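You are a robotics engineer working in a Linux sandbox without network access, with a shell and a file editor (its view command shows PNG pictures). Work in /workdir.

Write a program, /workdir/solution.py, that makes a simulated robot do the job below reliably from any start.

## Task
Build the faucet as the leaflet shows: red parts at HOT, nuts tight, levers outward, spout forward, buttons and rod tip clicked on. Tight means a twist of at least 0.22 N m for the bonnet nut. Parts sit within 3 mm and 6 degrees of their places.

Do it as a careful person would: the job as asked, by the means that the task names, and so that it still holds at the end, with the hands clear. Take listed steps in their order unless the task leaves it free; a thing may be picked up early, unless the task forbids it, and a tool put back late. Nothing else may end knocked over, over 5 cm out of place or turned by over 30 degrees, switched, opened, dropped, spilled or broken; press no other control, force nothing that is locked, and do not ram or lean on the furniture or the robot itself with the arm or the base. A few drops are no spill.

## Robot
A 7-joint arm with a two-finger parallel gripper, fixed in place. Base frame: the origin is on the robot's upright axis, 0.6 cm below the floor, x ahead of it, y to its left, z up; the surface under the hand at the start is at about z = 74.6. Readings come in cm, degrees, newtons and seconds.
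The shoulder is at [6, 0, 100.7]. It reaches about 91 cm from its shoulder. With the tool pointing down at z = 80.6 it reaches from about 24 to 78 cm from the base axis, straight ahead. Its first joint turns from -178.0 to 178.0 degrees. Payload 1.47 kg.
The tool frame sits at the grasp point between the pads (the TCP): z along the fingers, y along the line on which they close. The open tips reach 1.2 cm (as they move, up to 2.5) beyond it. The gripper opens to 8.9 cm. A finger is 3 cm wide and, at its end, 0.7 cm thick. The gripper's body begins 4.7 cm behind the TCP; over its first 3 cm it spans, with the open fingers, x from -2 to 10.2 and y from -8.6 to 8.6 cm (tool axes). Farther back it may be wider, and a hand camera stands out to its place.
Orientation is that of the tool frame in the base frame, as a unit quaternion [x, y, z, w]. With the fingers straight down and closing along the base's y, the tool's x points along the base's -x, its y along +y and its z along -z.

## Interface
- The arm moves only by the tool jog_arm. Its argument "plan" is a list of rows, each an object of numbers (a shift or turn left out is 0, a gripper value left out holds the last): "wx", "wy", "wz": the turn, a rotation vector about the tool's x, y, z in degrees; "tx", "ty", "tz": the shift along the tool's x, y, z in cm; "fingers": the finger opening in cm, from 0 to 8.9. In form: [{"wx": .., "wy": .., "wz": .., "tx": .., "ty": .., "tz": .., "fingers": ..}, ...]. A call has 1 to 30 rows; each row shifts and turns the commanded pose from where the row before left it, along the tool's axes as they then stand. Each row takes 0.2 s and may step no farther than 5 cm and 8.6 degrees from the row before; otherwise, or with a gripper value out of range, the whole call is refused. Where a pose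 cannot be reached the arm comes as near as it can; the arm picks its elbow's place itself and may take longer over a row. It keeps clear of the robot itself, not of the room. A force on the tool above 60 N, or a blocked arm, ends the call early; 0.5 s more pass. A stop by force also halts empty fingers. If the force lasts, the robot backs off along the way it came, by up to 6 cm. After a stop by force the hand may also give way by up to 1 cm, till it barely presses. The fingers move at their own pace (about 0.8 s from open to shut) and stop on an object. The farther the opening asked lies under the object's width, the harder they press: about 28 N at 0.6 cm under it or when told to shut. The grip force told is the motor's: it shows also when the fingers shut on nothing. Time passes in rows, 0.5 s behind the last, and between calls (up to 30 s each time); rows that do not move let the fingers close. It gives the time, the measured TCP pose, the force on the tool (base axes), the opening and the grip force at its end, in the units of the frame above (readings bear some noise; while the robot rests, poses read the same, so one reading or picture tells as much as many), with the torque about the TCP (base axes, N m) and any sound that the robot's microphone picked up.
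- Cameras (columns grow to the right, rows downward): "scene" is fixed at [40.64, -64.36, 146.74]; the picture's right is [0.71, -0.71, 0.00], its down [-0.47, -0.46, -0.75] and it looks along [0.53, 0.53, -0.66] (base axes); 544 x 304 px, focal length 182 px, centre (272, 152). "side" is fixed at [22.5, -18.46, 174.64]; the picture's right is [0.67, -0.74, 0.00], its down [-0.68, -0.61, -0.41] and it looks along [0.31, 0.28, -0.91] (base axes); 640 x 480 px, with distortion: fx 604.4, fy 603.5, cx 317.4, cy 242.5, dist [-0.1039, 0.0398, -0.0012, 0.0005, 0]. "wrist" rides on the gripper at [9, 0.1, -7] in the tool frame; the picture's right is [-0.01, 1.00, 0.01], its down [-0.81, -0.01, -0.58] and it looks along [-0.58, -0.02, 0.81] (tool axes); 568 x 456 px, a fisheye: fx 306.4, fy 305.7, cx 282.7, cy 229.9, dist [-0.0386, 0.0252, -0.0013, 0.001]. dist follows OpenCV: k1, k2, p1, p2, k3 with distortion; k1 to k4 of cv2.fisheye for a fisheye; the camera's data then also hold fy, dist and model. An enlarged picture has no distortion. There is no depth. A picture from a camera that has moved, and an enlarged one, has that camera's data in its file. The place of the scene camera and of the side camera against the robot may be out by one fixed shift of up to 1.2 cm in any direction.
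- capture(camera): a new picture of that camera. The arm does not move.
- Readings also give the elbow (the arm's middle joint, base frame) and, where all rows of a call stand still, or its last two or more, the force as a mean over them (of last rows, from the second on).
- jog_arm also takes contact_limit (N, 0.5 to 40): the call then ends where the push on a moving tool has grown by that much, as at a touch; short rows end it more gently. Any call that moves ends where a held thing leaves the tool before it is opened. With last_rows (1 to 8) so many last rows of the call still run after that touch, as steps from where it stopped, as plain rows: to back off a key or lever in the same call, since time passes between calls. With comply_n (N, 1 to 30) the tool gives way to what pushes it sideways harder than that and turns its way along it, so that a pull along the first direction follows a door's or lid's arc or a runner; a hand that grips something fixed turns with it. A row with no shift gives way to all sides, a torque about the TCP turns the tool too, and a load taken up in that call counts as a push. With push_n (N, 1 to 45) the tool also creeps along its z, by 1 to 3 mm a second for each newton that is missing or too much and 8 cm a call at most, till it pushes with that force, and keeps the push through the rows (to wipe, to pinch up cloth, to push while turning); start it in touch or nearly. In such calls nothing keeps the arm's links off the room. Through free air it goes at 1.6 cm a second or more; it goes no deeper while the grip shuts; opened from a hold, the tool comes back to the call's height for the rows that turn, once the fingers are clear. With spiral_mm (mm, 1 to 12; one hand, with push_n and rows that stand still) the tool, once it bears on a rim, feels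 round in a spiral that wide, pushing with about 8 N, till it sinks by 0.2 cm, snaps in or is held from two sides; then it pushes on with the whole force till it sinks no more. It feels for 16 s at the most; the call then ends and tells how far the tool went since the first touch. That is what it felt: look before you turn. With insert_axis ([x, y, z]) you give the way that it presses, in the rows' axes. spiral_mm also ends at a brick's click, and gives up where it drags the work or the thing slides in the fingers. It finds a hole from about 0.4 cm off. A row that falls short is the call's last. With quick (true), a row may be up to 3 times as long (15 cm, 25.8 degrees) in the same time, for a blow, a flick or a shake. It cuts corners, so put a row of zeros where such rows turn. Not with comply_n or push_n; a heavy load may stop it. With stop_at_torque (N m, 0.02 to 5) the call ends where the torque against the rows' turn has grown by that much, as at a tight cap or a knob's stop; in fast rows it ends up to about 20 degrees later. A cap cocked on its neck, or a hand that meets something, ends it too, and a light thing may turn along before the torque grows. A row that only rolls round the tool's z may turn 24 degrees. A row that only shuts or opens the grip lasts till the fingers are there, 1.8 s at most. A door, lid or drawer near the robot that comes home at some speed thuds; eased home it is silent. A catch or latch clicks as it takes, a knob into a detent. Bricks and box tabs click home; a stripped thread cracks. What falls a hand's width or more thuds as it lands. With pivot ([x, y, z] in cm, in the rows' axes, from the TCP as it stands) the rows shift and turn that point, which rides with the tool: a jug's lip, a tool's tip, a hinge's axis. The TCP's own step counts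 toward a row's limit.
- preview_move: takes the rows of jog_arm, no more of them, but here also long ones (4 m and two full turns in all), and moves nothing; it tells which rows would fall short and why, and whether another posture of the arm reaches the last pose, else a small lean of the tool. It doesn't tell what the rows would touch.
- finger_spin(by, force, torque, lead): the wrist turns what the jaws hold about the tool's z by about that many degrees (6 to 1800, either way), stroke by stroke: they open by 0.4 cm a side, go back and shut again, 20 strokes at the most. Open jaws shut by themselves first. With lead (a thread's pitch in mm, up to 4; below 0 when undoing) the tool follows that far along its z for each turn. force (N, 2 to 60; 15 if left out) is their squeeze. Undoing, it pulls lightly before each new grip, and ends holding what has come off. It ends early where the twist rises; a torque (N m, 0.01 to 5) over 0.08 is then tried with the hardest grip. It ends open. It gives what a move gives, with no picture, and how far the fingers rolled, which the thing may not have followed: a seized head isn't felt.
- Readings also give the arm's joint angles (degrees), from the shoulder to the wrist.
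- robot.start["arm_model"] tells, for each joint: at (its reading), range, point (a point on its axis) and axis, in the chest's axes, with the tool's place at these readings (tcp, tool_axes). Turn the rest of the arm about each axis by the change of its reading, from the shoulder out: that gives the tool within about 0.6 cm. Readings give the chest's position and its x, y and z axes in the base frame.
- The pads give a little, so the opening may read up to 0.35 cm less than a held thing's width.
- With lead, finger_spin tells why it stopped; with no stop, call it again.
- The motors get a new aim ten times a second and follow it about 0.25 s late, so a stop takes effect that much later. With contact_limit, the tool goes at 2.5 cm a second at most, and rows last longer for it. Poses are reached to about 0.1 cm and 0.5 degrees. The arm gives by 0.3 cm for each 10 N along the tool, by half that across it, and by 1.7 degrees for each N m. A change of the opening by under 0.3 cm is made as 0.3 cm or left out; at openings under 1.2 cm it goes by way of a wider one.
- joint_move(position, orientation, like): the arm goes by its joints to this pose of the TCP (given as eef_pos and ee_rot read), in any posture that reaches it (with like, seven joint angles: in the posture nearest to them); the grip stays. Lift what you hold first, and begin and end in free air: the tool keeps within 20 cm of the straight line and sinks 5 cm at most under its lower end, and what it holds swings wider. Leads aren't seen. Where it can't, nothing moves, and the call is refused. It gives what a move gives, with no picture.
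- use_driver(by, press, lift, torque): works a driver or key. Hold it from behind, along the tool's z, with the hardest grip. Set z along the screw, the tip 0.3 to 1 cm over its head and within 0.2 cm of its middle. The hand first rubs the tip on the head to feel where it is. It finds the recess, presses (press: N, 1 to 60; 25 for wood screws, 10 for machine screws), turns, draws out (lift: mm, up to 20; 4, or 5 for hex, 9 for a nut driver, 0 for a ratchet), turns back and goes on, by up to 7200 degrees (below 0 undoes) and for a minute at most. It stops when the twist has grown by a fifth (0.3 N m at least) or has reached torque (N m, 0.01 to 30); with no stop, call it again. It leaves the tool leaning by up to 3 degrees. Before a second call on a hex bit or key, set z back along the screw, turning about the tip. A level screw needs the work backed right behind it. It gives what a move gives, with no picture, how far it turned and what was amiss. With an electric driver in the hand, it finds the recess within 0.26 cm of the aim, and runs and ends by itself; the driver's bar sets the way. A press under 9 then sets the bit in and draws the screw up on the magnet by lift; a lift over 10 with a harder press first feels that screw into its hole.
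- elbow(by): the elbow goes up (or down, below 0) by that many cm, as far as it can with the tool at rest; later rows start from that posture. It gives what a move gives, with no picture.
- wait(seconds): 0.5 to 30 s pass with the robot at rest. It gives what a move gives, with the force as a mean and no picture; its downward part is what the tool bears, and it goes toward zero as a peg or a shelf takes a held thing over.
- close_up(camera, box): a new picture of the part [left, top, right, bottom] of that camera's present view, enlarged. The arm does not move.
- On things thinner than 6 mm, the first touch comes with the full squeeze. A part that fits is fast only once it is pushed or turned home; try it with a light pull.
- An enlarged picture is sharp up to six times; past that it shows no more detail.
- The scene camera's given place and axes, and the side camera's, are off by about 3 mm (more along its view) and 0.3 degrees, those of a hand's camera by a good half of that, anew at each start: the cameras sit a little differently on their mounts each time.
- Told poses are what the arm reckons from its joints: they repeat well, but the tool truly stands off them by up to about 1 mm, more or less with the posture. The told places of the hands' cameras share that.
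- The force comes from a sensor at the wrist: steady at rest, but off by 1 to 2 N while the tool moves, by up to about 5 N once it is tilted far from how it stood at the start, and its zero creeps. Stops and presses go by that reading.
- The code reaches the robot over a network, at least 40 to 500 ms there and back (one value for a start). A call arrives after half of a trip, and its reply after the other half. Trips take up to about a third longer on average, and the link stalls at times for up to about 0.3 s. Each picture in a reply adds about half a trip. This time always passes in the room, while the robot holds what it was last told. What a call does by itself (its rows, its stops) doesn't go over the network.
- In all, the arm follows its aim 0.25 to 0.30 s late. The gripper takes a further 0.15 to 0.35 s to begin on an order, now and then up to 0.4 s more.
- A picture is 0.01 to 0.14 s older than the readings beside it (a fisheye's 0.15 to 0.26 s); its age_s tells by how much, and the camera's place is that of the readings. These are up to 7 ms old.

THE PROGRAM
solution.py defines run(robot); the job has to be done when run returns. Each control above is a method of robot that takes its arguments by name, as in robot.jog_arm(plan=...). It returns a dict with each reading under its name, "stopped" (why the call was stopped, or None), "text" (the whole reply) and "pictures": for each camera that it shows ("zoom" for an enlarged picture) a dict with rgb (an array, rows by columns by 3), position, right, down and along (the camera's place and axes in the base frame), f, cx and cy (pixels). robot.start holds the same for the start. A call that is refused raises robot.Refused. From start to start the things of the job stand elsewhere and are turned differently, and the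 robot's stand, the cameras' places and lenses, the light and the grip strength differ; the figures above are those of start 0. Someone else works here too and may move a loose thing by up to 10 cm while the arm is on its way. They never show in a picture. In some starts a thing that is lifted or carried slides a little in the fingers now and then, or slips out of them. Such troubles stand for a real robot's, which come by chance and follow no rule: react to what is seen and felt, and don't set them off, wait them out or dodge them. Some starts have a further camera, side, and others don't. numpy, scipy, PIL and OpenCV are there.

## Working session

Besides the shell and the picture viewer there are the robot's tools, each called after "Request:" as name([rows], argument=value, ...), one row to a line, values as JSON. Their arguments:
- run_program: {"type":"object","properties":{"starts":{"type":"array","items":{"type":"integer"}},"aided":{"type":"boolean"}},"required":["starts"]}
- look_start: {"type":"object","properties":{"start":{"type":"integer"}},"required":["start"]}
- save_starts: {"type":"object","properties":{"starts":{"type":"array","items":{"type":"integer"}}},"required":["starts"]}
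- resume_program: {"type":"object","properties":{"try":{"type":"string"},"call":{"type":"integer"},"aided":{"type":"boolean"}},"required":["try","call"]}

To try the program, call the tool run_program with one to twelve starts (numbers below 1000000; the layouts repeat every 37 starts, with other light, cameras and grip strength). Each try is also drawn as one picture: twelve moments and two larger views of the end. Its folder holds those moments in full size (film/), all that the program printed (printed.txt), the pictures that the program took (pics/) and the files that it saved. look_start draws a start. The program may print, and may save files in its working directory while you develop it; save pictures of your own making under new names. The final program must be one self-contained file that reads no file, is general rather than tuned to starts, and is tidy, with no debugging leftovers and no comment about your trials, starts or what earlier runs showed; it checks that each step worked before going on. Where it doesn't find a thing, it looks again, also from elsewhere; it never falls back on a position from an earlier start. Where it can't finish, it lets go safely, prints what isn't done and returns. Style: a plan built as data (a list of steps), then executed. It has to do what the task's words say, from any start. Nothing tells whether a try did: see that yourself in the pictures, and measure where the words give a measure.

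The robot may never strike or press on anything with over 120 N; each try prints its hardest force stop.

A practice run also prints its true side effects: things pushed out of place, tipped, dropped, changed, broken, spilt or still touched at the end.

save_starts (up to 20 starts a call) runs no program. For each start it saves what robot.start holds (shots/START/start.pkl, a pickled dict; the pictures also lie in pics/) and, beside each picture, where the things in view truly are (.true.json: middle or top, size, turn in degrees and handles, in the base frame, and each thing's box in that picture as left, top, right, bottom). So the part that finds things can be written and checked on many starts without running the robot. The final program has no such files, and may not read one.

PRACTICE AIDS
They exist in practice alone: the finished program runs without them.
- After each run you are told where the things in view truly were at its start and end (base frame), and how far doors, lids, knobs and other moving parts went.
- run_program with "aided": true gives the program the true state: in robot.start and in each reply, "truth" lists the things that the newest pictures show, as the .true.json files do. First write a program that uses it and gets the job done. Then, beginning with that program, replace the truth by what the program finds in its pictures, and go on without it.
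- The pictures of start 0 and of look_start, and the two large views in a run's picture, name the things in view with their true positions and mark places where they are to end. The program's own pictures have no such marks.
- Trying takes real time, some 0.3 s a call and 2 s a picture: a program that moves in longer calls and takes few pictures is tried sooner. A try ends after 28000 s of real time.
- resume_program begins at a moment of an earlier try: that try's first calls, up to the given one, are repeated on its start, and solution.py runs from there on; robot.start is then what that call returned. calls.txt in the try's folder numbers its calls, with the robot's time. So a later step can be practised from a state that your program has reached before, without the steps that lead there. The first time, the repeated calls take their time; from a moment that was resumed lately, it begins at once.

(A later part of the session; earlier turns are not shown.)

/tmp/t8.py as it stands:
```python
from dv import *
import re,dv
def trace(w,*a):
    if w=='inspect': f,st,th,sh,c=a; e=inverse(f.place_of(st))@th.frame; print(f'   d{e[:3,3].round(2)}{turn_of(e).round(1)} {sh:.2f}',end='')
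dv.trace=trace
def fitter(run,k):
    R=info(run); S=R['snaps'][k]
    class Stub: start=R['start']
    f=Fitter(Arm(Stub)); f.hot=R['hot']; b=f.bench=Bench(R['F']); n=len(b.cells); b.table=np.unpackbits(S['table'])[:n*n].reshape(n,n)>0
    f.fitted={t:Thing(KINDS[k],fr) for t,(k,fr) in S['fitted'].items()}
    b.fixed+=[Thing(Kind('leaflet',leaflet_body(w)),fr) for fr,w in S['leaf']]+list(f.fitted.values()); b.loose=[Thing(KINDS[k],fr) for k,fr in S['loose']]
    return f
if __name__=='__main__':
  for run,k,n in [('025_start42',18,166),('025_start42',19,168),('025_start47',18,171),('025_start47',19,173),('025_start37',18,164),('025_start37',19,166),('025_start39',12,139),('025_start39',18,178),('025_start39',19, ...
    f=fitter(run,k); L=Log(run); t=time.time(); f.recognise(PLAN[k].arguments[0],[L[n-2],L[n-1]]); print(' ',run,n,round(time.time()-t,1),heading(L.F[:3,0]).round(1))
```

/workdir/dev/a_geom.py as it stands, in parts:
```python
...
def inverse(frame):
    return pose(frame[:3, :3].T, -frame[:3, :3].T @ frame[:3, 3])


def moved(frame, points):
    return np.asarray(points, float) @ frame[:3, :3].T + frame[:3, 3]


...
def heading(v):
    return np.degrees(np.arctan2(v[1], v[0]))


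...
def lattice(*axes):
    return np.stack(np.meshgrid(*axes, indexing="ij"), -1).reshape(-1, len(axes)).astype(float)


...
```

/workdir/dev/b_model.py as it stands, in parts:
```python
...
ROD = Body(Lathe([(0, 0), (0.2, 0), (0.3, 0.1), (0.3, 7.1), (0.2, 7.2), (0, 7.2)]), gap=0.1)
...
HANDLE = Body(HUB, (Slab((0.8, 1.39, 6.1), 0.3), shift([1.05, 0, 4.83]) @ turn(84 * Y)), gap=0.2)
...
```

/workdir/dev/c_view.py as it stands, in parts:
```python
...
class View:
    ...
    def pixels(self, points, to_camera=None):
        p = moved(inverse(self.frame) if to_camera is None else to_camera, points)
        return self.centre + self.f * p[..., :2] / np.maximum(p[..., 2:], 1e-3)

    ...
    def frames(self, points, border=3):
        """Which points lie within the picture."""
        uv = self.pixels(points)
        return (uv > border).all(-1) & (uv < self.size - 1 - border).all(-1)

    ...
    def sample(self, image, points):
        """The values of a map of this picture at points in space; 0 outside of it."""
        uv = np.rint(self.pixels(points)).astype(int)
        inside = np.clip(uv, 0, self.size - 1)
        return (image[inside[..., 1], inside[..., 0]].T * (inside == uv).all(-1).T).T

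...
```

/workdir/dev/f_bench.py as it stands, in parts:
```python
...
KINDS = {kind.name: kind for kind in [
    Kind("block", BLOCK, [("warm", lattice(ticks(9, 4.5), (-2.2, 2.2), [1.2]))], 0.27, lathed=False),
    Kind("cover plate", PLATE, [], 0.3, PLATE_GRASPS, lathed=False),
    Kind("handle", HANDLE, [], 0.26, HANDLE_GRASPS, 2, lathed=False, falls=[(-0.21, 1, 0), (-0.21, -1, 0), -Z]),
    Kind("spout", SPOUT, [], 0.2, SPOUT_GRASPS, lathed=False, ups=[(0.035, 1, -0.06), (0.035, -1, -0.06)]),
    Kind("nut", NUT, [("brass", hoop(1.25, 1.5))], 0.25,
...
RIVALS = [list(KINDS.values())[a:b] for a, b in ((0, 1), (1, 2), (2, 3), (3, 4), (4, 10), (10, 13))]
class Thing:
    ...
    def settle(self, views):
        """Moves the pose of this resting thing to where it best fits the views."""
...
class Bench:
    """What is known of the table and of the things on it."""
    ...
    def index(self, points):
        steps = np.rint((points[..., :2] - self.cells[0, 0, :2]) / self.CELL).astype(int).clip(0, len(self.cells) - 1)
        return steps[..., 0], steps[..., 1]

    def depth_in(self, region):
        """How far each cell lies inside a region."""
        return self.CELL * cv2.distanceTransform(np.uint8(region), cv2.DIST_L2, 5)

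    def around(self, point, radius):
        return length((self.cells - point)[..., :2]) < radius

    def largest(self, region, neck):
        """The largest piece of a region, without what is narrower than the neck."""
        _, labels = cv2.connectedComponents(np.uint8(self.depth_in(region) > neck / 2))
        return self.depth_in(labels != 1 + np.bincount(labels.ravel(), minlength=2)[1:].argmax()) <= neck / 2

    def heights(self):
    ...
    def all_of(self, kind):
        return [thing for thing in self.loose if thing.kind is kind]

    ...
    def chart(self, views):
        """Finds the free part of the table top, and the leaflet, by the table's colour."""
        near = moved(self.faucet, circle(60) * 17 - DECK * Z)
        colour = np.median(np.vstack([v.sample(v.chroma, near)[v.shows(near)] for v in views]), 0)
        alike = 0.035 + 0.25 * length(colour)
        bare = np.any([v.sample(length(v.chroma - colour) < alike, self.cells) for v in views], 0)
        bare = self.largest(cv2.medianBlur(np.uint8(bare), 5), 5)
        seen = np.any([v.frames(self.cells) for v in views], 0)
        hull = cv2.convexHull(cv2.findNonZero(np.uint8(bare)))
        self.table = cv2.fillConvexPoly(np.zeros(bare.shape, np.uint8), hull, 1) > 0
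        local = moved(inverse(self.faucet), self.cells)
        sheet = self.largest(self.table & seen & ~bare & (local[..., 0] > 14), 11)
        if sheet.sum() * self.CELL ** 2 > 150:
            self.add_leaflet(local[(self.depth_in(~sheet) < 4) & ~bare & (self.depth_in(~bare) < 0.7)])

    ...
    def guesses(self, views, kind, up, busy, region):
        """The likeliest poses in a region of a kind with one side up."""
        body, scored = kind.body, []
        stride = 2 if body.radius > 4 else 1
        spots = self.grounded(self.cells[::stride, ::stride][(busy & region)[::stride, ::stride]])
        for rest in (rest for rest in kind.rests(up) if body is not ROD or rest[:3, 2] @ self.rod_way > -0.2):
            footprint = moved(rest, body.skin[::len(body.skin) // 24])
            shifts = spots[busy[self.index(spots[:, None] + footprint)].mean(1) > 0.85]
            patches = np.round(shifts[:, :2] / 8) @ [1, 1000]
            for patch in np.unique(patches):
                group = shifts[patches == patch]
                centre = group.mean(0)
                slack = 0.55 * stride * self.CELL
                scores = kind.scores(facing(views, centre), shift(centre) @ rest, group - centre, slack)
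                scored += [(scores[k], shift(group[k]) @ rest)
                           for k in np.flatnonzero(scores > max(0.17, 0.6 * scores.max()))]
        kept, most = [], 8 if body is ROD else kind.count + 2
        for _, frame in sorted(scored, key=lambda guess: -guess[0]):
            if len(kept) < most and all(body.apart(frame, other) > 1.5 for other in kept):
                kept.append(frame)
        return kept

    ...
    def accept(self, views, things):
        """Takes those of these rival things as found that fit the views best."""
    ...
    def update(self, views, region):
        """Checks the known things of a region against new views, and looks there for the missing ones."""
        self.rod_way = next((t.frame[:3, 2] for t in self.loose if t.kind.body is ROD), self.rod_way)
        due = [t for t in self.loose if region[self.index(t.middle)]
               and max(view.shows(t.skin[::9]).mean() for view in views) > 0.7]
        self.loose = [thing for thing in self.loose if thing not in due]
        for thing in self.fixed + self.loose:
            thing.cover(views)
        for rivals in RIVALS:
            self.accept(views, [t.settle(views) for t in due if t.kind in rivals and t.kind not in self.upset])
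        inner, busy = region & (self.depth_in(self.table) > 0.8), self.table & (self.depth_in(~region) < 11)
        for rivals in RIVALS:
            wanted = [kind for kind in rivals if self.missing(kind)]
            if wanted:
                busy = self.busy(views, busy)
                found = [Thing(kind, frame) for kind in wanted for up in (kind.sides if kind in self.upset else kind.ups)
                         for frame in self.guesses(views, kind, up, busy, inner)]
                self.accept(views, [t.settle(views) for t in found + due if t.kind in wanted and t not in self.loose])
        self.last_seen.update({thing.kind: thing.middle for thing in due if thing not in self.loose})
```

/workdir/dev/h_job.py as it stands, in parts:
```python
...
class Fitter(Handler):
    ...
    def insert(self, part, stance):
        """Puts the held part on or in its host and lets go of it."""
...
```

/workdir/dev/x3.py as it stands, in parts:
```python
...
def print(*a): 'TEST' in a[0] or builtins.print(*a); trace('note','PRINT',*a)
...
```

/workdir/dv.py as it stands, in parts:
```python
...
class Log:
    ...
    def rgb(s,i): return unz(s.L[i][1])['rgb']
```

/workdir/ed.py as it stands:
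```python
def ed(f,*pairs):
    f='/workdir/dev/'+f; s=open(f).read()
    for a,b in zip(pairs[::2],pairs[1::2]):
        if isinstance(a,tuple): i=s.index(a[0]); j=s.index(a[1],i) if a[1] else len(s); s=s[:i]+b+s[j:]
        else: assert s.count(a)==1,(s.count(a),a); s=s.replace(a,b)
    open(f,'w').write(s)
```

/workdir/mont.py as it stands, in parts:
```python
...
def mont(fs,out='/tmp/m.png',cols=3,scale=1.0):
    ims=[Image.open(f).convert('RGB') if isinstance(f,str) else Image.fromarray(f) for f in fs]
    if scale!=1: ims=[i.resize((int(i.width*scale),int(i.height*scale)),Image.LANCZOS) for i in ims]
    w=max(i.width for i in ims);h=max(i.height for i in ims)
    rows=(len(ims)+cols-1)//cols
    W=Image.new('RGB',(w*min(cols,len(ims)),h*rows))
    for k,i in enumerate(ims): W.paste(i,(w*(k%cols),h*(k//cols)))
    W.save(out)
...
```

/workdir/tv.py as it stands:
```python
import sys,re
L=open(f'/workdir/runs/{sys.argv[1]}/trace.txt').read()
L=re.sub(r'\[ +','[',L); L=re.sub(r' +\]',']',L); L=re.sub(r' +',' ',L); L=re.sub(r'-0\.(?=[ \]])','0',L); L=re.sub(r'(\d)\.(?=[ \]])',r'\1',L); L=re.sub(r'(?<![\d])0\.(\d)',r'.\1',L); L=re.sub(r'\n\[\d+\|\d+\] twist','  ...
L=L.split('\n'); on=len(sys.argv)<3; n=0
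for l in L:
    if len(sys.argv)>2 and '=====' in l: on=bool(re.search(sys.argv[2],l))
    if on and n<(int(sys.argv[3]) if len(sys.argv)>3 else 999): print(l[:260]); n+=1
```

Request:
run_program(starts=[19,20,21,22,23,24,54])

```text
start 19: the program ran to its end; ended at 2153 s after 1338 calls; force stops 0; side effects: none; picture: runs/041_start19/film.png
truly, at the start (base frame, cm): cover plate middle [33.7, 31.5, 74.7], turned 130.0 degrees; valve seat middle [51.8, 13.8, 74.5], turned 36.0 degrees; hot cartridge middle [46.8, 22.4, 76.2], turned 30.0 degrees; faucet handle middle [34.4, 59.6, 76.9], turned -107.0 degrees; valve seat middle [19.9, 35.0, 74.5], turned -35.0 degrees; cold cartridge middle [49.4, 44.3, 76.2], turned 68.0 degrees; faucet handle middle [18.9, 56.5, 76.9], turned -133.0 degrees; spout ring middle [53.5, 46.5, 74.2], turned 134.0 degrees; spout middle [77.5, 10.5, 75.1], turned 63.0 degrees; lift rod middle [67.2, 16.2, 78.6], turned 2.0 degrees; bonnet nut middle [23.9, 44.4, 74.6], turned 140.0 degrees; hot index button middle [39.9, 15.8, 74.6], turned -28.0 degrees; bonnet nut middle [36.1, 20.2, 74.6], turned 135.0 degrees; cold index button middle [18.5, 44.8, 74.6], turned -165.0 degrees; lift rod tip middle [32.1, 42.7, 74.7], turned -3.0 degrees
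truly, at the end (base frame, cm): cover plate middle [44.5, 37.9, 77.7], turned -46.0 degrees; valve seat middle [47.6, 33.8, 78.7], turned 67.0 degrees; hot cartridge middle [40.5, 41.1, 81.8], turned 43.0 degrees; faucet handle middle [38.8, 42.9, 81.8], turned 133.0 degrees; valve seat middle [40.6, 41.1, 78.7], turned -61.0 degrees; cold cartridge middle [47.7, 33.8, 81.8], turned 67.0 degrees; faucet handle middle [49.5, 32.0, 81.8], turned -43.0 degrees; spout ring middle [44.1, 37.4, 79.0], turned 133.0 degrees; spout middle [41.2, 34.6, 85.6], turned -46.0 degrees; lift rod middle [45.9, 39.3, 80.4], turned 31.0 degrees; bonnet nut middle [40.5, 41.1, 81.0], turned 88.0 degrees; hot index button middle [40.5, 41.1, 85.1], turned 16.0 degrees; bonnet nut middle [47.6, 33.8, 81.0], turned 179.0 degrees; cold index button middle [47.7, 33.8, 85.1], turned 122.0 degrees; lift rod tip middle [45.9, 39.3, 83.9], turned -109.0 degrees; parts block middle [63.8, 18.1, 75.7], turned -30.0 degrees
done

start 20: the program ran to its end; ended at 1766 s after 1300 calls; force stops 0; side effects: none; picture: runs/041_start20/film.png
truly, at the start (base frame, cm): cover plate middle [61.9, 13.8, 74.4], turned -114.0 degrees; valve seat middle [55.3, 38.1, 74.2], turned 10.0 degrees; hot cartridge middle [37.7, 3.1, 75.9], turned 48.0 degrees; faucet handle middle [46.0, 38.5, 76.7], turned -19.0 degrees; valve seat middle [37.3, 9.6, 74.2], turned -11.0 degrees; cold cartridge middle [62.9, -17.4, 75.9], turned -136.0 degrees; faucet handle middle [32.5, 39.2, 76.7], turned 139.0 degrees; spout ring middle [60.1, -6.4, 74.0], turned -63.0 degrees; spout middle [46.2, -30.3, 74.8], turned 65.0 degrees; lift rod middle [41.9, -21.2, 78.3], turned 49.0 degrees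; bonnet nut middle [29.3, 14.9, 74.3], turned 140.0 degrees; hot index button middle [36.3, -20.0, 74.3], turned -94.0 degrees; bonnet nut middle [35.2, 30.9, 74.3], turned -143.0 degrees; cold index button middle [30.7, -2.0, 74.3], turned -97.0 degrees; lift rod tip middle [31.3, -10.9, 74.4], turned 128.0 degrees
truly, at the end (base frame, cm): cover plate middle [45.4, 7.9, 77.4], turned -86.0 degrees; valve seat middle [45.1, 2.8, 78.4], turned -29.0 degrees; hot cartridge middle [44.3, 13.0, 81.6], turned 68.0 degrees; faucet handle middle [44.1, 15.6, 81.6], turned 95.0 degrees; valve seat middle [44.3, 13.0, 78.4], turned 12.0 degrees; cold cartridge middle [45.1, 2.8, 81.6], turned -117.0 degrees; faucet handle middle [45.2, 0.3, 81.6], turned -86.0 degrees; spout ring middle [44.7, 7.9, 78.8], turned -60.0 degrees; spout middle [40.7, 7.6, 85.3], turned -85.0 degrees; lift rod middle [47.3, 8.1, 80.1], turned 83.0 degrees; bonnet nut middle [44.3, 13.0, 80.7], turned 140.0 degrees; hot index button middle [44.3, 13.0, 84.8], turned -14.0 degrees; bonnet nut middle [45.1, 2.8, 80.7], turned 101.0 degrees; cold index button middle [45.0, 2.8, 84.9], turned -108.0 degrees; lift rod tip middle [47.3, 8.1, 83.7], turned -167.0 degrees; parts block middle [44.4, -19.5, 75.4], turned -80.0 degrees
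done

start 21: the program ran to its end; ended at 764 s after 589 calls; force stops 0; side effects: none; picture: runs/041_start21/film.png
truly, at the start (base frame, cm): cover plate middle [43.7, 14.5, 75.0], turned -59.0 degrees; valve seat middle [53.4, 43.7, 74.8], turned -99.0 degrees; hot cartridge middle [61.5, 2.3, 76.5], turned 50.0 degrees; faucet handle middle [41.5, 71.2, 77.2], turned 90.0 degrees; valve seat middle [59.7, -7.2, 74.8], turned -103.0 degrees; cold cartridge middle [54.6, 31.9, 76.5], turned -6.0 degrees; faucet handle middle [34.8, 60.5, 77.2], turned -159.0 degrees; spout ring middle [32.2, 32.8, 74.5], turned 19.0 degrees; spout middle [68.9, 9.7, 75.4], turned -48.0 degrees; lift rod middle [68.3, 18.8, 78.9], turned -10.0 degrees; bonnet nut middle [48.3, 49.7, 74.9], turned 178.0 degrees; hot index button middle [52.2, 8.8, 74.9], turned -131.0 degrees; bonnet nut middle [27.1, 38.9, 74.9], turned 57.0 degrees; cold index button middle [40.8, 7.3, 74.9], turned -41.0 degrees; lift rod tip middle [52.9, 21.9, 75.0], turned -115.0 degrees
truly, at the end (base frame, cm): cover plate middle [43.7, 14.5, 75.0], turned -59.0 degrees; valve seat middle [53.4, 43.7, 74.8], turned -99.0 degrees; hot cartridge middle [61.5, 2.3, 76.5], turned 50.0 degrees; faucet handle middle [16.0, 59.0, 77.2], turned 120.0 degrees; valve seat middle [59.7, -7.2, 74.8], turned -103.0 degrees; cold cartridge middle [54.6, 31.9, 76.5], turned -6.0 degrees; faucet handle middle [28.0, 51.6, 77.2], turned 60.0 degrees; spout ring middle [32.2, 32.8, 74.5], turned 19.0 degrees; spout middle [68.9, 9.7, 75.4], turned -48.0 degrees; lift rod middle [68.3, 18.8, 78.9], turned -10.0 degrees; bonnet nut middle [48.3, 49.7, 74.9], turned 178.0 degrees; hot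 index button middle [52.2, 8.8, 74.9], turned -131.0 degrees; bonnet nut middle [27.1, 38.9, 74.9], turned 57.0 degrees; cold index button middle [40.8, 7.3, 74.9], turned -41.0 degrees; lift rod tip middle [52.9, 21.9, 75.0], turned -115.0 degrees; parts block middle [66.1, 21.6, 76.0], turned -31.0 degrees
FAILED no cover plate was found

start 22: the program ran to its end; ended at 1734 s after 1370 calls; force stops 0; side effects: none; picture: runs/041_start22/film.png
truly, at the start (base frame, cm): cover plate middle [21.3, 34.6, 75.1], turned 125.0 degrees; valve seat middle [53.6, 17.0, 74.9], turned 153.0 degrees; hot cartridge middle [40.4, 26.8, 76.5], turned -141.0 degrees; faucet handle middle [35.1, 49.8, 77.3], turned -158.0 degrees; valve seat middle [34.0, 26.1, 74.9], turned -5.0 degrees; cold cartridge middle [29.9, 14.5, 76.5], turned -9.0 degrees; faucet handle middle [12.6, 62.9, 77.3], turned 167.0 degrees; spout ring middle [12.6, 54.0, 74.6], turned 76.0 degrees; spout middle [70.8, 40.3, 75.5], turned 68.0 degrees; lift rod middle [61.9, 23.4, 79.0], turned 172.0 degrees; bonnet nut middle [37.5, 59.0, 75.0], turned 39.0 degrees; hot index button middle [49.6, 24.4, 75.0], turned -26.0 degrees; bonnet nut middle [29.4, 63.3, 75.0], turned -49.0 degrees; cold index button middle [17.2, 53.1, 75.0], turned 20.0 degrees; lift rod tip middle [35.4, 18.7, 75.1], turned 68.0 degrees; parts block middle [59.4, 28.1, 76.0], turned -60.0 degrees
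truly, at the end (base frame, cm): cover plate middle [33.0, 41.8, 78.1], turned -47.0 degrees; valve seat middle [36.0, 37.6, 79.1], turned -161.0 degrees; hot cartridge middle [29.1, 45.1, 82.2], turned -129.0 degrees; faucet handle middle [37.8, 35.8, 82.2], turned -47.0 degrees; valve seat middle [29.1, 45.0, 79.1], turned 1.0 degrees; cold cartridge middle [36.1, 37.6, 82.2], turned 19.0 degrees; faucet handle middle [27.3, 46.9, 82.2], turned 134.0 degrees; spout ring middle [32.5, 41.4, 79.4], turned 28.0 degrees; spout middle [29.7, 38.5, 86.0], turned -46.0 degrees; lift rod middle [34.5, 43.1, 80.8], turned -175.0 degrees; bonnet nut middle [29.1, 45.0, 81.4], turned 35.0 degrees; hot index button middle [29.0, 45.1, 85.5], turned 17.0 degrees; bonnet nut middle [36.0, 37.6, 81.4], turned -48.0 degrees; cold index button middle [36.1, 37.6, 85.6], turned -102.0 degrees; lift rod tip middle [34.5, 43.1, 84.3], turned 65.0 degrees; parts block middle [59.4, 28.1, 76.0], turned -60.0 degrees
done

start 23: the program ran to its end; ended at 1804 s after 1384 calls; force stops 0; side effects: none; picture: runs/041_start23/film.png
truly, at the start (base frame, cm): cover plate middle [25.7, 25.0, 74.3], turned 123.0 degrees; valve seat middle [48.9, 0.4, 74.1], turned 33.0 degrees; hot cartridge middle [61.6, 23.1, 77.0], turned -48.0 degrees; faucet handle middle [47.9, 40.4, 76.6], turned -117.0 degrees; valve seat middle [37.1, 8.2, 74.1], turned 42.0 degrees; cold cartridge middle [47.0, 21.5, 75.8], turned 88.0 degrees; faucet handle middle [27.4, 55.6, 76.6], turned 68.0 degrees; spout ring middle [41.3, 17.6, 73.9], turned -73.0 degrees; spout middle [64.7, 7.4, 74.8], turned -174.0 degrees; lift rod middle [67.7, 14.6, 78.2], turned 111.0 degrees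; bonnet nut middle [22.7, 61.4, 74.2], turned -66.0 degrees; hot index button middle [49.4, 4.6, 74.2], turned 168.0 degrees; bonnet nut middle [29.8, 48.9, 74.2], turned -128.0 degrees; cold index button middle [39.7, 13.8, 74.2], turned 18.0 degrees; lift rod tip middle [19.2, 49.5, 74.3], turned -166.0 degrees
truly, at the end (base frame, cm): cover plate middle [39.6, 34.3, 77.3], turned -50.0 degrees; valve seat middle [42.5, 30.0, 78.3], turned 36.0 degrees; hot cartridge middle [35.9, 37.8, 81.5], turned -23.0 degrees; faucet handle middle [34.2, 39.8, 81.5], turned 131.0 degrees; valve seat middle [35.9, 37.7, 78.3], turned 88.0 degrees; cold cartridge middle [42.5, 30.0, 81.5], turned 98.0 degrees; faucet handle middle [44.2, 28.1, 81.5], turned -48.0 degrees; spout ring middle [39.1, 33.9, 78.7], turned -63.0 degrees; spout middle [36.1, 31.3, 85.2], turned -50.0 degrees; lift rod middle [41.1, 35.6, 80.0], turned 142.0 degrees; bonnet nut middle [42.5, 30.0, 80.6], turned -118.0 degrees; hot index button middle [35.8, 37.8, 84.8], turned -106.0 degrees; bonnet nut middle [35.8, 37.8, 80.6], turned 80.0 degrees; cold index button middle [42.5, 30.0, 84.8], turned 1.0 degrees; lift rod tip middle [41.1, 35.6, 83.6], turned 84.0 degrees; parts block middle [68.6, 18.0, 75.3], turned -53.0 degrees
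spout: the part slipped out of the fingers
done

start 24: the program ran to its end; ended at 1409 s after 1117 calls; force stops 0; side effects: none; picture: runs/041_start24/film.png
truly, at the start (base frame, cm): cover plate middle [33.6, 9.0, 75.2], turned -81.0 degrees; valve seat middle [40.2, -0.7, 75.0], turned -49.0 degrees; hot cartridge middle [27.5, -13.8, 76.7], turned 15.0 degrees; faucet handle middle [56.4, 6.8, 77.5], turned 95.0 degrees; valve seat middle [56.2, 27.4, 75.0], turned 179.0 degrees; cold cartridge middle [38.9, -17.7, 76.7], turned -155.0 degrees; faucet handle middle [52.9, 46.5, 77.5], turned 11.0 degrees; spout ring middle [63.3, 22.7, 74.8], turned -130.0 degrees; spout middle [59.6, -17.1, 76.0], turned 57.0 degrees; lift rod middle [63.3, -9.0, 79.1], turned 151.0 degrees; bonnet nut middle [33.2, -10.1, 75.1], turned 129.0 degrees; hot index button middle [33.9, -15.6, 75.1], turned 22.0 degrees; bonnet nut middle [46.0, 36.4, 75.1], turned -37.0 degrees; cold index button middle [38.3, 25.3, 75.1], turned 49.0 degrees; lift rod tip middle [43.9, -12.6, 75.2], turned 136.0 degrees
truly, at the end (base frame, cm): cover plate middle [33.6, 9.0, 75.2], turned -81.0 degrees; hot cartridge middle [27.5, -13.8, 76.7], turned 15.0 degrees; faucet handle middle [56.0, 5.9, 76.3], turned 108.0 degrees; valve seat middle [56.2, 27.4, 75.0], turned 179.0 degrees; cold cartridge middle [38.9, -17.7, 76.7], turned -155.0 degrees; faucet handle middle [63.2, 42.9, 77.5], turned 30.0 degrees; spout ring middle [63.3, 22.7, 74.8], turned -130.0 degrees; spout middle [59.6, -17.1, 76.0], turned 57.0 degrees; lift rod middle [63.3, -9.0, 79.1], turned 151.0 degrees; bonnet nut middle [33.2, -10.1, 75.1], turned 129.0 degrees; hot index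 button middle [33.9, -15.6, 75.1], turned 22.0 degrees; bonnet nut middle [46.0, 36.4, 75.1], turned -37.0 degrees; lift rod tip middle [43.9, -12.6, 75.2], turned 136.0 degrees; parts block middle [64.8, -5.4, 76.2], turned -91.0 degrees
cover plate: the fingers missed the handle
cover plate: the fingers missed the handle
cover plate: the fingers missed the handle
cover plate: the fingers met something on the way to the handle
FAILED no cover plate was found

start 54: the program ran to its end; ended at 2182 s after 1482 calls; force stops 0; side effects: none; picture: runs/041_start54/film.png
truly, at the start (base frame, cm): cover plate middle [19.7, 35.3, 75.0], turned -60.0 degrees; valve seat middle [33.2, 22.7, 74.8], turned 88.0 degrees; hot cartridge middle [25.1, 38.6, 75.0], turned 45.0 degrees; faucet handle middle [11.9, 48.0, 77.2], turned 113.0 degrees; valve seat middle [2.1, 58.0, 74.8], turned 106.0 degrees; cold cartridge middle [35.2, 14.8, 76.5], turned -165.0 degrees; faucet handle middle [20.0, 65.3, 77.2], turned -9.0 degrees; spout ring middle [46.5, 11.5, 74.5], turned -90.0 degrees; spout middle [60.8, 22.4, 75.4], turned -26.0 degrees; lift rod middle [58.2, 33.7, 78.9], turned -143.0 degrees; bonnet nut middle [15.9, 51.1, 74.9], turned -38.0 degrees; hot index button middle [7.7, 38.8, 74.9], turned 140.0 degrees; bonnet nut middle [15.7, 60.4, 74.9], turned 162.0 degrees; cold index button middle [26.9, 24.3, 74.9], turned -59.0 degrees; lift rod tip middle [42.2, 29.2, 75.0], turned 10.0 degrees; parts block middle [55.5, 36.6, 76.0], turned -35.0 degrees
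truly, at the end (base frame, cm): cover plate middle [29.3, 44.6, 78.0], turned -40.0 degrees; valve seat middle [32.8, 40.9, 79.0], turned 82.0 degrees; hot cartridge middle [25.0, 47.4, 82.1], turned -1.0 degrees; faucet handle middle [23.0, 49.0, 82.1], turned 140.0 degrees; valve seat middle [25.0, 47.4, 79.0], turned 71.0 degrees; cold cartridge middle [32.9, 40.9, 82.1], turned -144.0 degrees; faucet handle middle [34.8, 39.2, 82.1], turned -40.0 degrees; spout ring middle [28.9, 44.2, 79.3], turned -49.0 degrees; spout middle [26.3, 41.0, 85.9], turned -40.0 degrees; lift rod middle [30.6, 46.1, 80.7], turned -122.0 degrees; bonnet nut middle [25.0, 47.4, 81.3], turned 31.0 degrees; hot index button middle [24.9, 47.4, 85.4], turned 131.0 degrees; bonnet nut middle [32.8, 40.9, 81.3], turned 166.0 degrees; cold index button middle [32.9, 40.9, 85.4], turned -82.0 degrees; lift rod tip middle [30.6, 46.1, 84.2], turned 1.0 degrees; parts block middle [55.5, 36.6, 76.0], turned -35.0 degrees
COLD button: the blue button is no longer where it was
done
```

```bash
cd /workdir; for r in 041_start21 041_start24; do head -1 runs/$r/trace.txt; done; cat dev/e_find.py; cat > /tmp/t16.py <<'E'
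import sys; sys.path.insert(0,'/tmp')
from t8 import *
ims=[]
for run in ('041_start21','041_start24'):
    f=fitter(run,1); b=f.bench; L=Log(run)
    ims+=[cv2.resize(np.dstack([np.uint8(b.table[::-1,::-1])*200]*3),(400,400))]+[cv2.resize(L.rgb(i),(400,400)) for i in (0,3,14)]
mont(ims,cols=4,scale=1)
E
./py /tmp/t16.py
```

```text
[25|115] faucet [45.62 31.09 77.07] 38.97158127908812 1 block 0.33 handle 0.51 handle 0.49 nut 0.64 nut 0.63 ring 0.60 blue ca 0.39 seat 0.55 rod tip 0.42 rod 0.25
[10|44] joint_move was refused: it found no way there; nothing moved
# ---------------------------------------------------------------- finding the faucet

TABLE_ABOUT = 74.0


def faucet_marks(hot):
    """Points of the faucet's frame that have a telling colour, if HOT is on this side."""
    label = lattice((-0.5, 0.5), np.linspace(-1.8, 1.8, 5), [0]) + LABEL * X
    rim = circle(8) * 1.1 + 4.2 * Z
    around = np.vstack([lattice((-8, 9), ticks(9, 3), [-DECK]), lattice(ticks(4, 2), (-13.5, 13.5), [-DECK])])
    return [("warm", label + hot * SPAN * Y), ("cool", label - hot * SPAN * Y),
            ("warm", rim + SPAN * Y), ("warm", rim - SPAN * Y), ("warm", circle(8) * 0.85 + 5.2 * Z),
            ("speckled", lattice((-4, 0, 5), [9.5], [0])), ("speckled", lattice((-4, 0, 5), [-9.5], [0])),
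            ("speckled", lattice([4.8], ticks(6, 3), [0])), ("plain", around)]


def match_marks(views, hot, frames, shifts):
    """The best score of the faucet's colours over all shifts of the frames, the side and the pose."""
    best = (0.0, hot, frames[0])
    for frame in frames:
        seen = [np.mean([v.tint(colour, moved(frame, points) + shifts[:, None]).mean(1) for v in views], 0)
                for colour, points in faucet_marks(hot)]
        scores = np.prod(seen, 0) ** (1 / len(seen))
        if scores.max() > best[0]:
            best = (scores.max(), hot, shift(shifts[scores.argmax()]) @ frame)
    return best


def spot_faucet(view):
    """The faucet's score, HOT side and rough pose from one wide view."""
    span = int(view.f / 5)
    brass_on_stone = view.tints["warm"] / 255 * cv2.blur(view.tints["speckled"] / 255, (span, span))
    rows, columns = np.nonzero(brass_on_stone[::2, ::2] > 0.25)
    tops = view.on_level(2 * np.column_stack([np.r_[columns, 0], np.r_[rows, 0]]), TABLE_ABOUT + DECK + 5.2)
    frames = [shift(-5.2 * Z) @ turn(yaw * Z) for yaw in range(0, 360, 5)]
    guesses = [match_marks([view], hot, frames, tops[::len(tops) // 2500 + 1]) for hot in (1, -1)]
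    return max(guesses, key=lambda guess: guess[0])


def align_faucet(views, hot, frame):
    """The faucet's pose to a few millimetres, from near views and a rough pose."""
    _, _, frame = match_marks(views, hot, [frame @ turn(yaw * Z) for yaw in ticks(12, 3)],
                              lattice(ticks(2.5, 0.5), ticks(2.5, 0.5), ticks(3, 0.75)))
    for reach, step, swivel in ((1.8, 0.3, 2.5), (0.45, 0.15, 0.8)):
        frame = best_fit(views, POSTS, [frame @ turn(yaw * Z) for yaw in ticks(3 * swivel, swivel)],
                         lattice(ticks(reach, step), ticks(reach, step), ticks(1.4 * reach, 2 * step)), step + 0.05)
    return frame


def calibrate(post_views, finger_views, hot, faucet):
    """Fits the error of the camera's told place on the hand, and the faucet's pose, to the views.

    Gives both, and the share of the posts' edges that fit in the worst view.
    """
    def corrected(error):
        for view in post_views + finger_views:
            view.frame = view.told @ error
        return error

    def changed(x):
        return shift(x[:3]) @ turn(x[3:6]), nudged(faucet, x[6:], faucet[:3, 3])

    def sights(x):
        error, frame = changed(x)
        wanted = [(v, POSTS, frame) for v in post_views] + [(v, f, v.tool) for v, f in zip(finger_views, fingers)]
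        return [(v, body, v.frame @ inverse(v.frame @ error) @ at, ()) for v, body, at in wanted]

    fingers = [finger_body(v.opening) for v in finger_views]
    corrected(np.eye(4))
    offsets = lattice(*[ticks(0.8, 0.1)] * 3)
    scores = sum(scan([v], f, v.tool, -offsets @ v.frame[:3, :3].T, 0.12) for v, f in zip(finger_views, fingers))
    mount_error = corrected(shift(offsets[np.argmax(scores - 0.1 * length(offsets) ** 2)]))
    faucet = align_faucet(post_views, hot, faucet)
    for reach in (0.4, 0.25, 0.15):
        change, _ = adjust(sights, [0.2] * 3 + [0.3] * 3 + [0.3, 0.3, 0.5, 0, 0, 2], reach)
        further, faucet = changed(change)
        mount_error = corrected(mount_error @ further)
    return mount_error, faucet, min(refine([v], POSTS, faucet, [0.05] * 3 + [0] * 3, 0.1)[1] for v in post_views)


def hand_over(level):
    """A measure of how far a tool pose leaves the hand under a level."""
    return lambda tool: max(0.0, level - moved(tool, box_corners(hand_boxes(4)))[:, 2].min())


def find_faucet(arm):
    """Looks round for the faucet and sets the camera right by it. Gives its pose and its HOT side."""
    def glance(spot, distance, margin):
        arm.travel(arm.viewpoint(spot, distance), hand_over(TABLE_ABOUT + 26), WIDEST)
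        return spot_faucet(arm.look(spot, margin))

    ahead = arm.linkage.bearing(arm.tool[:3, 3])
    for reach, aside in lattice((44, 58), (0, -40, 40, -80, 80)):
        spot = arm.linkage.shoulder * [1, 1, 0] + moved(turn((ahead + aside) * Z), [reach, 0, TABLE_ABOUT])
        score, hot, faucet = glance(spot, 42, 27)
        if score > 0.35 and 30 < arm.linkage.range_of(faucet[:3, 3]) < 72:
            score, hot, faucet = glance(faucet[:3, 3], 35, 17)
        if score > 0.55:
            post_views, finger_views = [], []
            for swivel in (-110, 0, 110):
                arm.travel(arm.viewpoint(faucet[:3, 3], 25, swivel, (-17, -10, 0)), hand_over(TABLE_ABOUT + 14))
                post_views.append(arm.look(moved(faucet, POSTS.skin), 3))
            for opening in (6, 2.5):
                arm.grip(opening)
                finger_views.append(arm.look(moved(arm.tool, finger_body(opening).skin), 0.6))
            mount_error, faucet, share = calibrate(post_views, finger_views, hot, faucet)
            if share > 0.3:
                arm.mount_error = mount_error
                return faucet, max((1, -1), key=lambda side: match_marks(post_views, side, [faucet], square(0, 1))[0])
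    raise Impasse("the faucet was not found")
```

View /tmp/m.png

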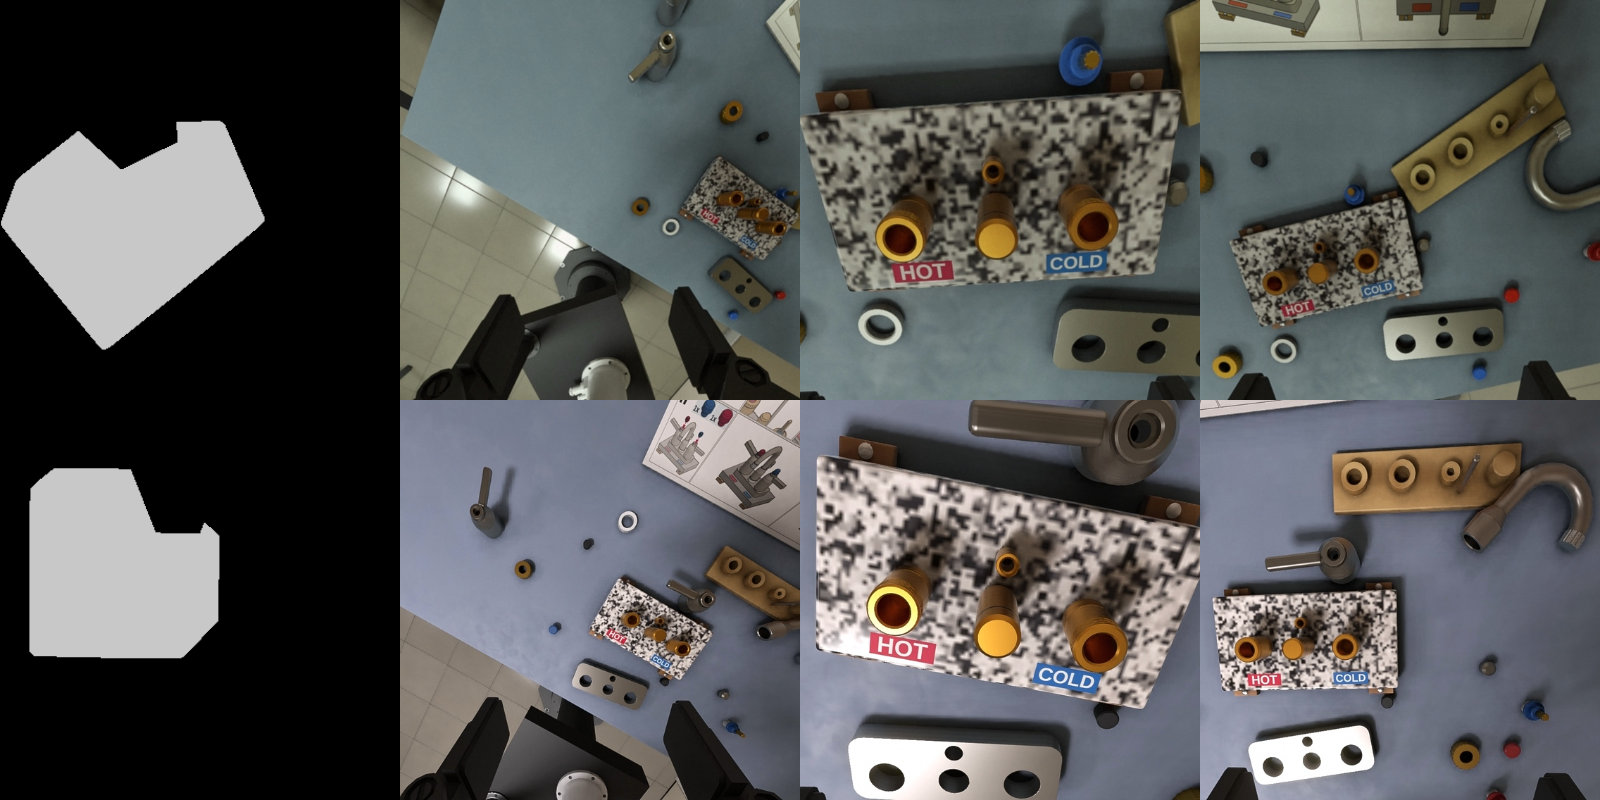

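```bash
cd /workdir && python3 - <<'E'
from ed import ed
ed('f_bench.py',
'''    def largest(self, region, neck):
        """The largest piece of a region, without what is narrower than the neck."""
        _, labels = cv2.connectedComponents(np.uint8(self.depth_in(region) > neck / 2))
        return self.depth_in(labels != 1 + np.bincount(labels.ravel(), minlength=2)[1:].argmax()) <= neck / 2
''','''    def pieces(self, region, neck, touching=None):
        """A region's largest piece, or else all that touch another region, without what is narrower than the neck."""
        _, labels = cv2.connectedComponents(np.uint8(self.depth_in(region) > neck / 2))
        kept = 1 + np.bincount(labels.ravel(), minlength=2)[1:].argmax() if touching is None else labels[touching]
        return self.depth_in(~np.isin(labels, kept) | (labels == 0)) <= neck / 2
''',
'''        bare = self.largest(cv2.medianBlur(np.uint8(bare), 5), 5)
''','''        local = moved(inverse(self.faucet), self.cells)
        bare = self.pieces(cv2.medianBlur(np.uint8(bare), 5), 5, (np.abs(local[..., :2]) < [16, 45]).all(-1))
''',
'''        local = moved(inverse(self.faucet), self.cells)
        sheet = self.largest(''','''        sheet = self.pieces(''')
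E
grep -n "largest(" dev/*.py; cat > /tmp/t17.py <<'E'
import sys; sys.path.insert(0,'/tmp')
from t8 import *
import re,os
ims=[]
for run in sorted(os.listdir('/workdir/runs')):
    if run<sys.argv[1]: continue
    L=Log(run); F=L.F; b=Bench(F)
    n=int(re.search(r'\[(\d+)\|\d+\] faucet',open(f'/workdir/runs/{run}/trace.txt').read())[1])
    n0=max(i for i in range(n) if L.L[i][4]<8)+1
    views=[L[i] for i in range(n0,n)]; b.chart(views)
    P=moved(F,lattice(np.arange(60,-40,-.6),np.arange(75,-75,-.6),[-3])).reshape(167,-1,3)
    im=np.zeros(P.shape); best=np.full(P.shape[:2],9.)
    for v in views:
        d=np.abs(v.pixels(P)/v.size-[.5,.4]).max(-1); m=(d<best)&v.frames(P); im[m]=v.sample(v.rgb,P[m]); best[m]=d[m]
    im=np.uint8(im); cs,_=cv2.findContours(np.uint8(b.table[b.index(P)]),cv2.RETR_LIST,cv2.CHAIN_APPROX_NONE); cv2.drawContours(im,cs,-1,(0,255,0),1)
    cv2.putText(im,run[9:],(2,12),0,.45,(255,255,0)); ims.append(im)
mont(ims,cols=6,scale=1)
E
./py /tmp/t17.py 039; python3 tv.py 041_start24 | grep -vE "search|refused" | cut -c1-150 | head -30
```

```text
[25|113] faucet [47.43 8.45 77.35] -.3356435838482927 1 handle .52 handle .38 ring .63 nut .57 blue bu .44 seat .56
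[25|114] ===== 1 cover plate 138.6 236 46
[27|124] take handle sc.40 s0 @[7.4 -5.9 .2] cost 7.0+.5+.0 lean0 to[-10 37 -3] []
[28|129] sighted handle d[.02 -.03 0] .51 
[29|135] sighted handle d[-.02 .01 0] .43 
[29|136] PRINT cover plate: the fingers missed the handle
[55|265] take handle sc.58 s0 @[5.2 38.1 .1] cost .0+.4+.4 lean0 to[-6 51 -3] []
[56|271] sighted handle d[-.01 -.02 .01] .73 
[57|274] sighted handle d[-.05 -.01 .01] .72 
[58|286] hold kept[.02 -.01 -.02][.1 -.1 .3] .77 slid[.02 -.01 -.03][.1 -.2 .3] .77
[63|319] take handle sc.42 s0 @[7 -5.4 .2] cost 7.0+.0+.0 lean0 to[14 34 -3] []
[64|324] sighted handle d[-.03 .01 0] .46 
[65|328] sighted handle d[.01 .04 0] .42 
[65|329] PRINT cover plate: the fingers missed the handle
[91|459] take handle sc.59 s0 @[-5.2 52.8 .2] cost .0+.4+.4 lean0 to[13 33 -3] []
[92|465] sighted handle d[0 .01 -.01] .75 
[93|468] sighted handle d[0 .03 -.02] .65 
[94|476] hold kept[-.07 0 .03][-.1 -.1 0] .72 slid[-.07 0 .03][-.1 -.1 0] .72
[99|506] take handle sc.42 s0 @[7 -5.4 .2] cost 7.0+1.0+.0 lean0 to[-5 44 -3] []
[100|511] sighted handle d[0 .03 0] .47 
[101|514] sighted handle d[0 0 0] .42 
[101|515] PRINT cover plate: the fingers missed the handle
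[127|645] take handle sc.58 s0 @[15.6 34.6 .1] cost .0+.4+.4 lean0 to[-6 43 -3] []
[128|651] sighted handle d[-.01 -.01 0] .78 
[129|655] sighted handle d[0 -.01 0] .72 
[130|668] hold kept[-.01 -.02 0][.1 -.1 .1] .78 slid[-.01 -.02 0][.1 -.1 .1] .78
[135|699] take handle sc.42 s0 @[7 -5.3 .1] cost 1.2+.7+.9 lean15 to[14 34 -3] []
[136|706] sighted handle d[0 0 0] .55 
[136|707] ! jog_arm stopped in row 9: the force on the tool changed by as much a [-.1 -.4 1.2] w 5.92 before [-.13 -.3 .4] [-.02 .03 .04] at [10 -4 3]
[136|707] PRINT cover plate: the fingers met something on the way to the handle
```

View /tmp/m.png

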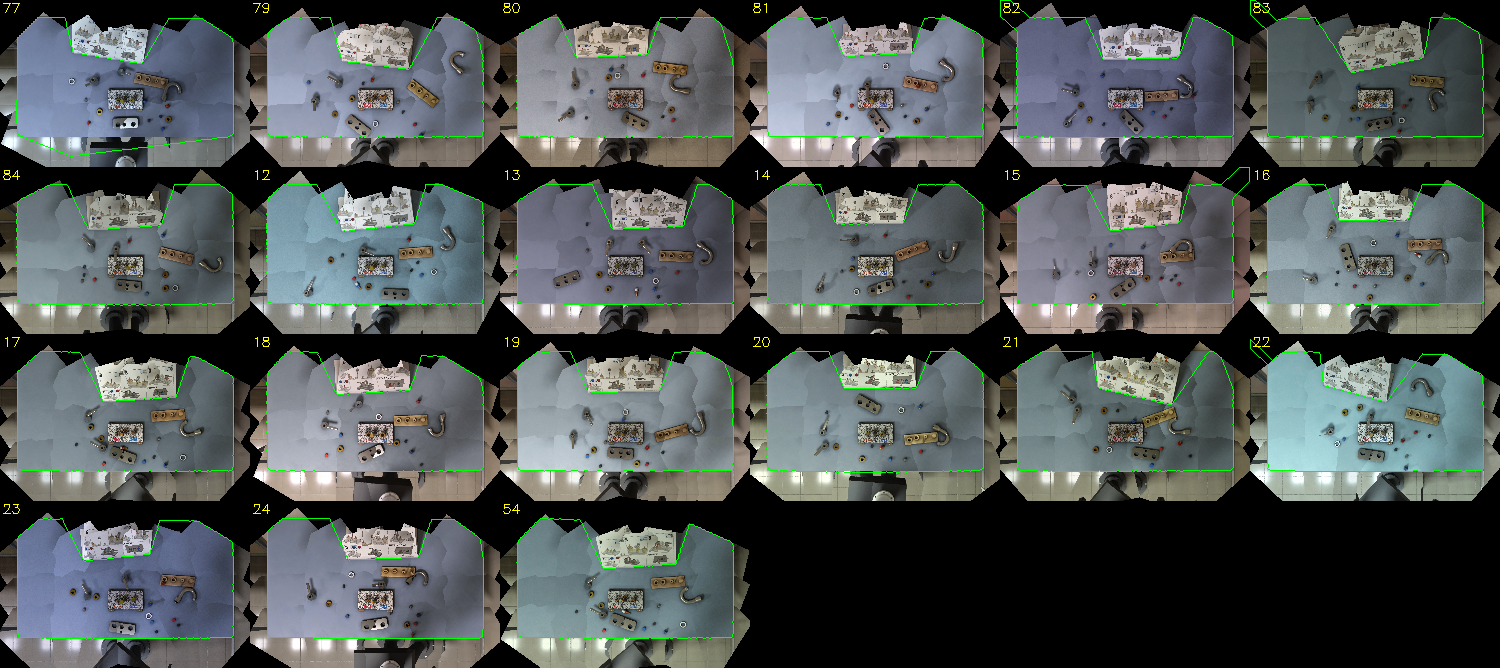

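```bash
cd /workdir && cat > /tmp/t18.py <<'E'
import sys; sys.path.insert(0,'/tmp')
from t8 import *
import re,os
run=sys.argv[1]; L=Log(run); F=L.F; b=Bench(F)
n=int(re.search(r'\[(\d+)\|\d+\] faucet',open(f'/workdir/runs/{run}/trace.txt').read())[1])
n0=max(i for i in range(n) if L.L[i][4]<8)+1
views=[L[i] for i in range(n0,n)]; b.chart(views); t0=time.time(); b.update(views,b.table&b.around(np.array([6,0,0]),96))
print(run,len(b.loose),round(time.time()-t0),' '.join(f'{t.kind.name[:6]} {t.score:.2f}' for t in b.loose))
def hs(): print([(moved(inverse(F),t.middle).round(1),round(heading((inverse(F)@t.frame)[:3,0])),round(t.score,2)) for t in b.all_of(KINDS['handle'])])
hs()
if '24' in run:
  for k in (25,61):
    b.loose=[t for t in b.loose if t.kind.name!='handle']
    b.update([L[k],L[k+1]],b.around(moved(F,[7.4,-5.9,0]),12)); hs()
E
./py /tmp/t18.py 041_start21 & ./py /tmp/t18.py 041_start24; wait
```

```text
041_start21 16 60 block 0.57 cover  0.60 handle 0.50 handle 0.49 spout 0.36 nut 0.63 nut 0.62 ring 0.60 red bu 0.54 blue b 0.50 red ca 0.41 blue c 0.37 seat 0.56 seat 0.56 rod 0.44 rod ti 0.41
[(array([22.1, 33.7,  0.1]), 51, np.float64(0.5)), (array([10.2, 29.7,  0.1]), 162, np.float64(0.49))]
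041_start24 16 61 block 0.53 cover  0.65 handle 0.51 handle 0.37 spout 0.43 nut 0.64 ring 0.63 nut 0.56 red bu 0.55 blue b 0.45 red ca 0.38 blue c 0.35 seat 0.61 seat 0.56 rod 0.56 rod ti 0.43
[(array([ 5.3, 38.1,  0.2]), 12, np.float64(0.51)), (array([ 7.5, -6. ,  0.2]), -135, np.float64(0.37))]
[(array([ 9. , -1.7,  0.2]), 95, np.float64(0.54))]
[(array([ 9. , -1.8,  0.1]), 95, np.float64(0.55))]
```

```bash
cd /workdir && python3 - <<'E'
from ed import ed
ed('f_bench.py',
'''        for rivals in RIVALS:
            self.accept(views, [t.settle(views) for t in due if t.kind in rivals and t.kind not in self.upset])
''','',
'''t in found + due if t.kind in wanted and t not in self.loose])''','''t in found + due if t.kind in wanted])''',
'8 if body is ROD else','8 if body in (ROD, HANDLE) else')
E
sed -n '/def update/,$p' dev/f_bench.py; ./py /tmp/t18.py 041_start24
```

```text
    def update(self, views, region):
        """Checks the known things of a region against new views, and looks there for the missing ones."""
        self.rod_way = next((t.frame[:3, 2] for t in self.loose if t.kind.body is ROD), self.rod_way)
        due = [t for t in self.loose if region[self.index(t.middle)]
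               and max(view.shows(t.skin[::9]).mean() for view in views) > 0.7]
        self.loose = [thing for thing in self.loose if thing not in due]
        for thing in self.fixed + self.loose:
            thing.cover(views)
        inner, busy = region & (self.depth_in(self.table) > 0.8), self.table & (self.depth_in(~region) < 11)
        for rivals in RIVALS:
            wanted = [kind for kind in rivals if self.missing(kind)]
            if wanted:
                busy = self.busy(views, busy)
                found = [Thing(kind, frame) for kind in wanted for up in (kind.sides if kind in self.upset else kind.ups)
                         for frame in self.guesses(views, kind, up, busy, inner)]
                self.accept(views, [t.settle(views) for t in found + due if t.kind in wanted])
        self.last_seen.update({thing.kind: thing.middle for thing in due if thing not in self.loose})


041_start24 16 60 block 0.53 cover  0.65 handle 0.51 handle 0.37 spout 0.43 nut 0.64 ring 0.63 nut 0.56 red bu 0.55 blue b 0.45 red ca 0.38 blue c 0.35 seat 0.61 seat 0.56 rod 0.56 rod ti 0.43
[(array([ 5.3, 38.1,  0.2]), 12, np.float64(0.51)), (array([ 7.5, -6. ,  0.2]), -135, np.float64(0.37))]
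[(array([ 9. , -1.7,  0.2]), 95, np.float64(0.54))]
[(array([ 9. , -1.8,  0.1]), 95, np.float64(0.55))]
```

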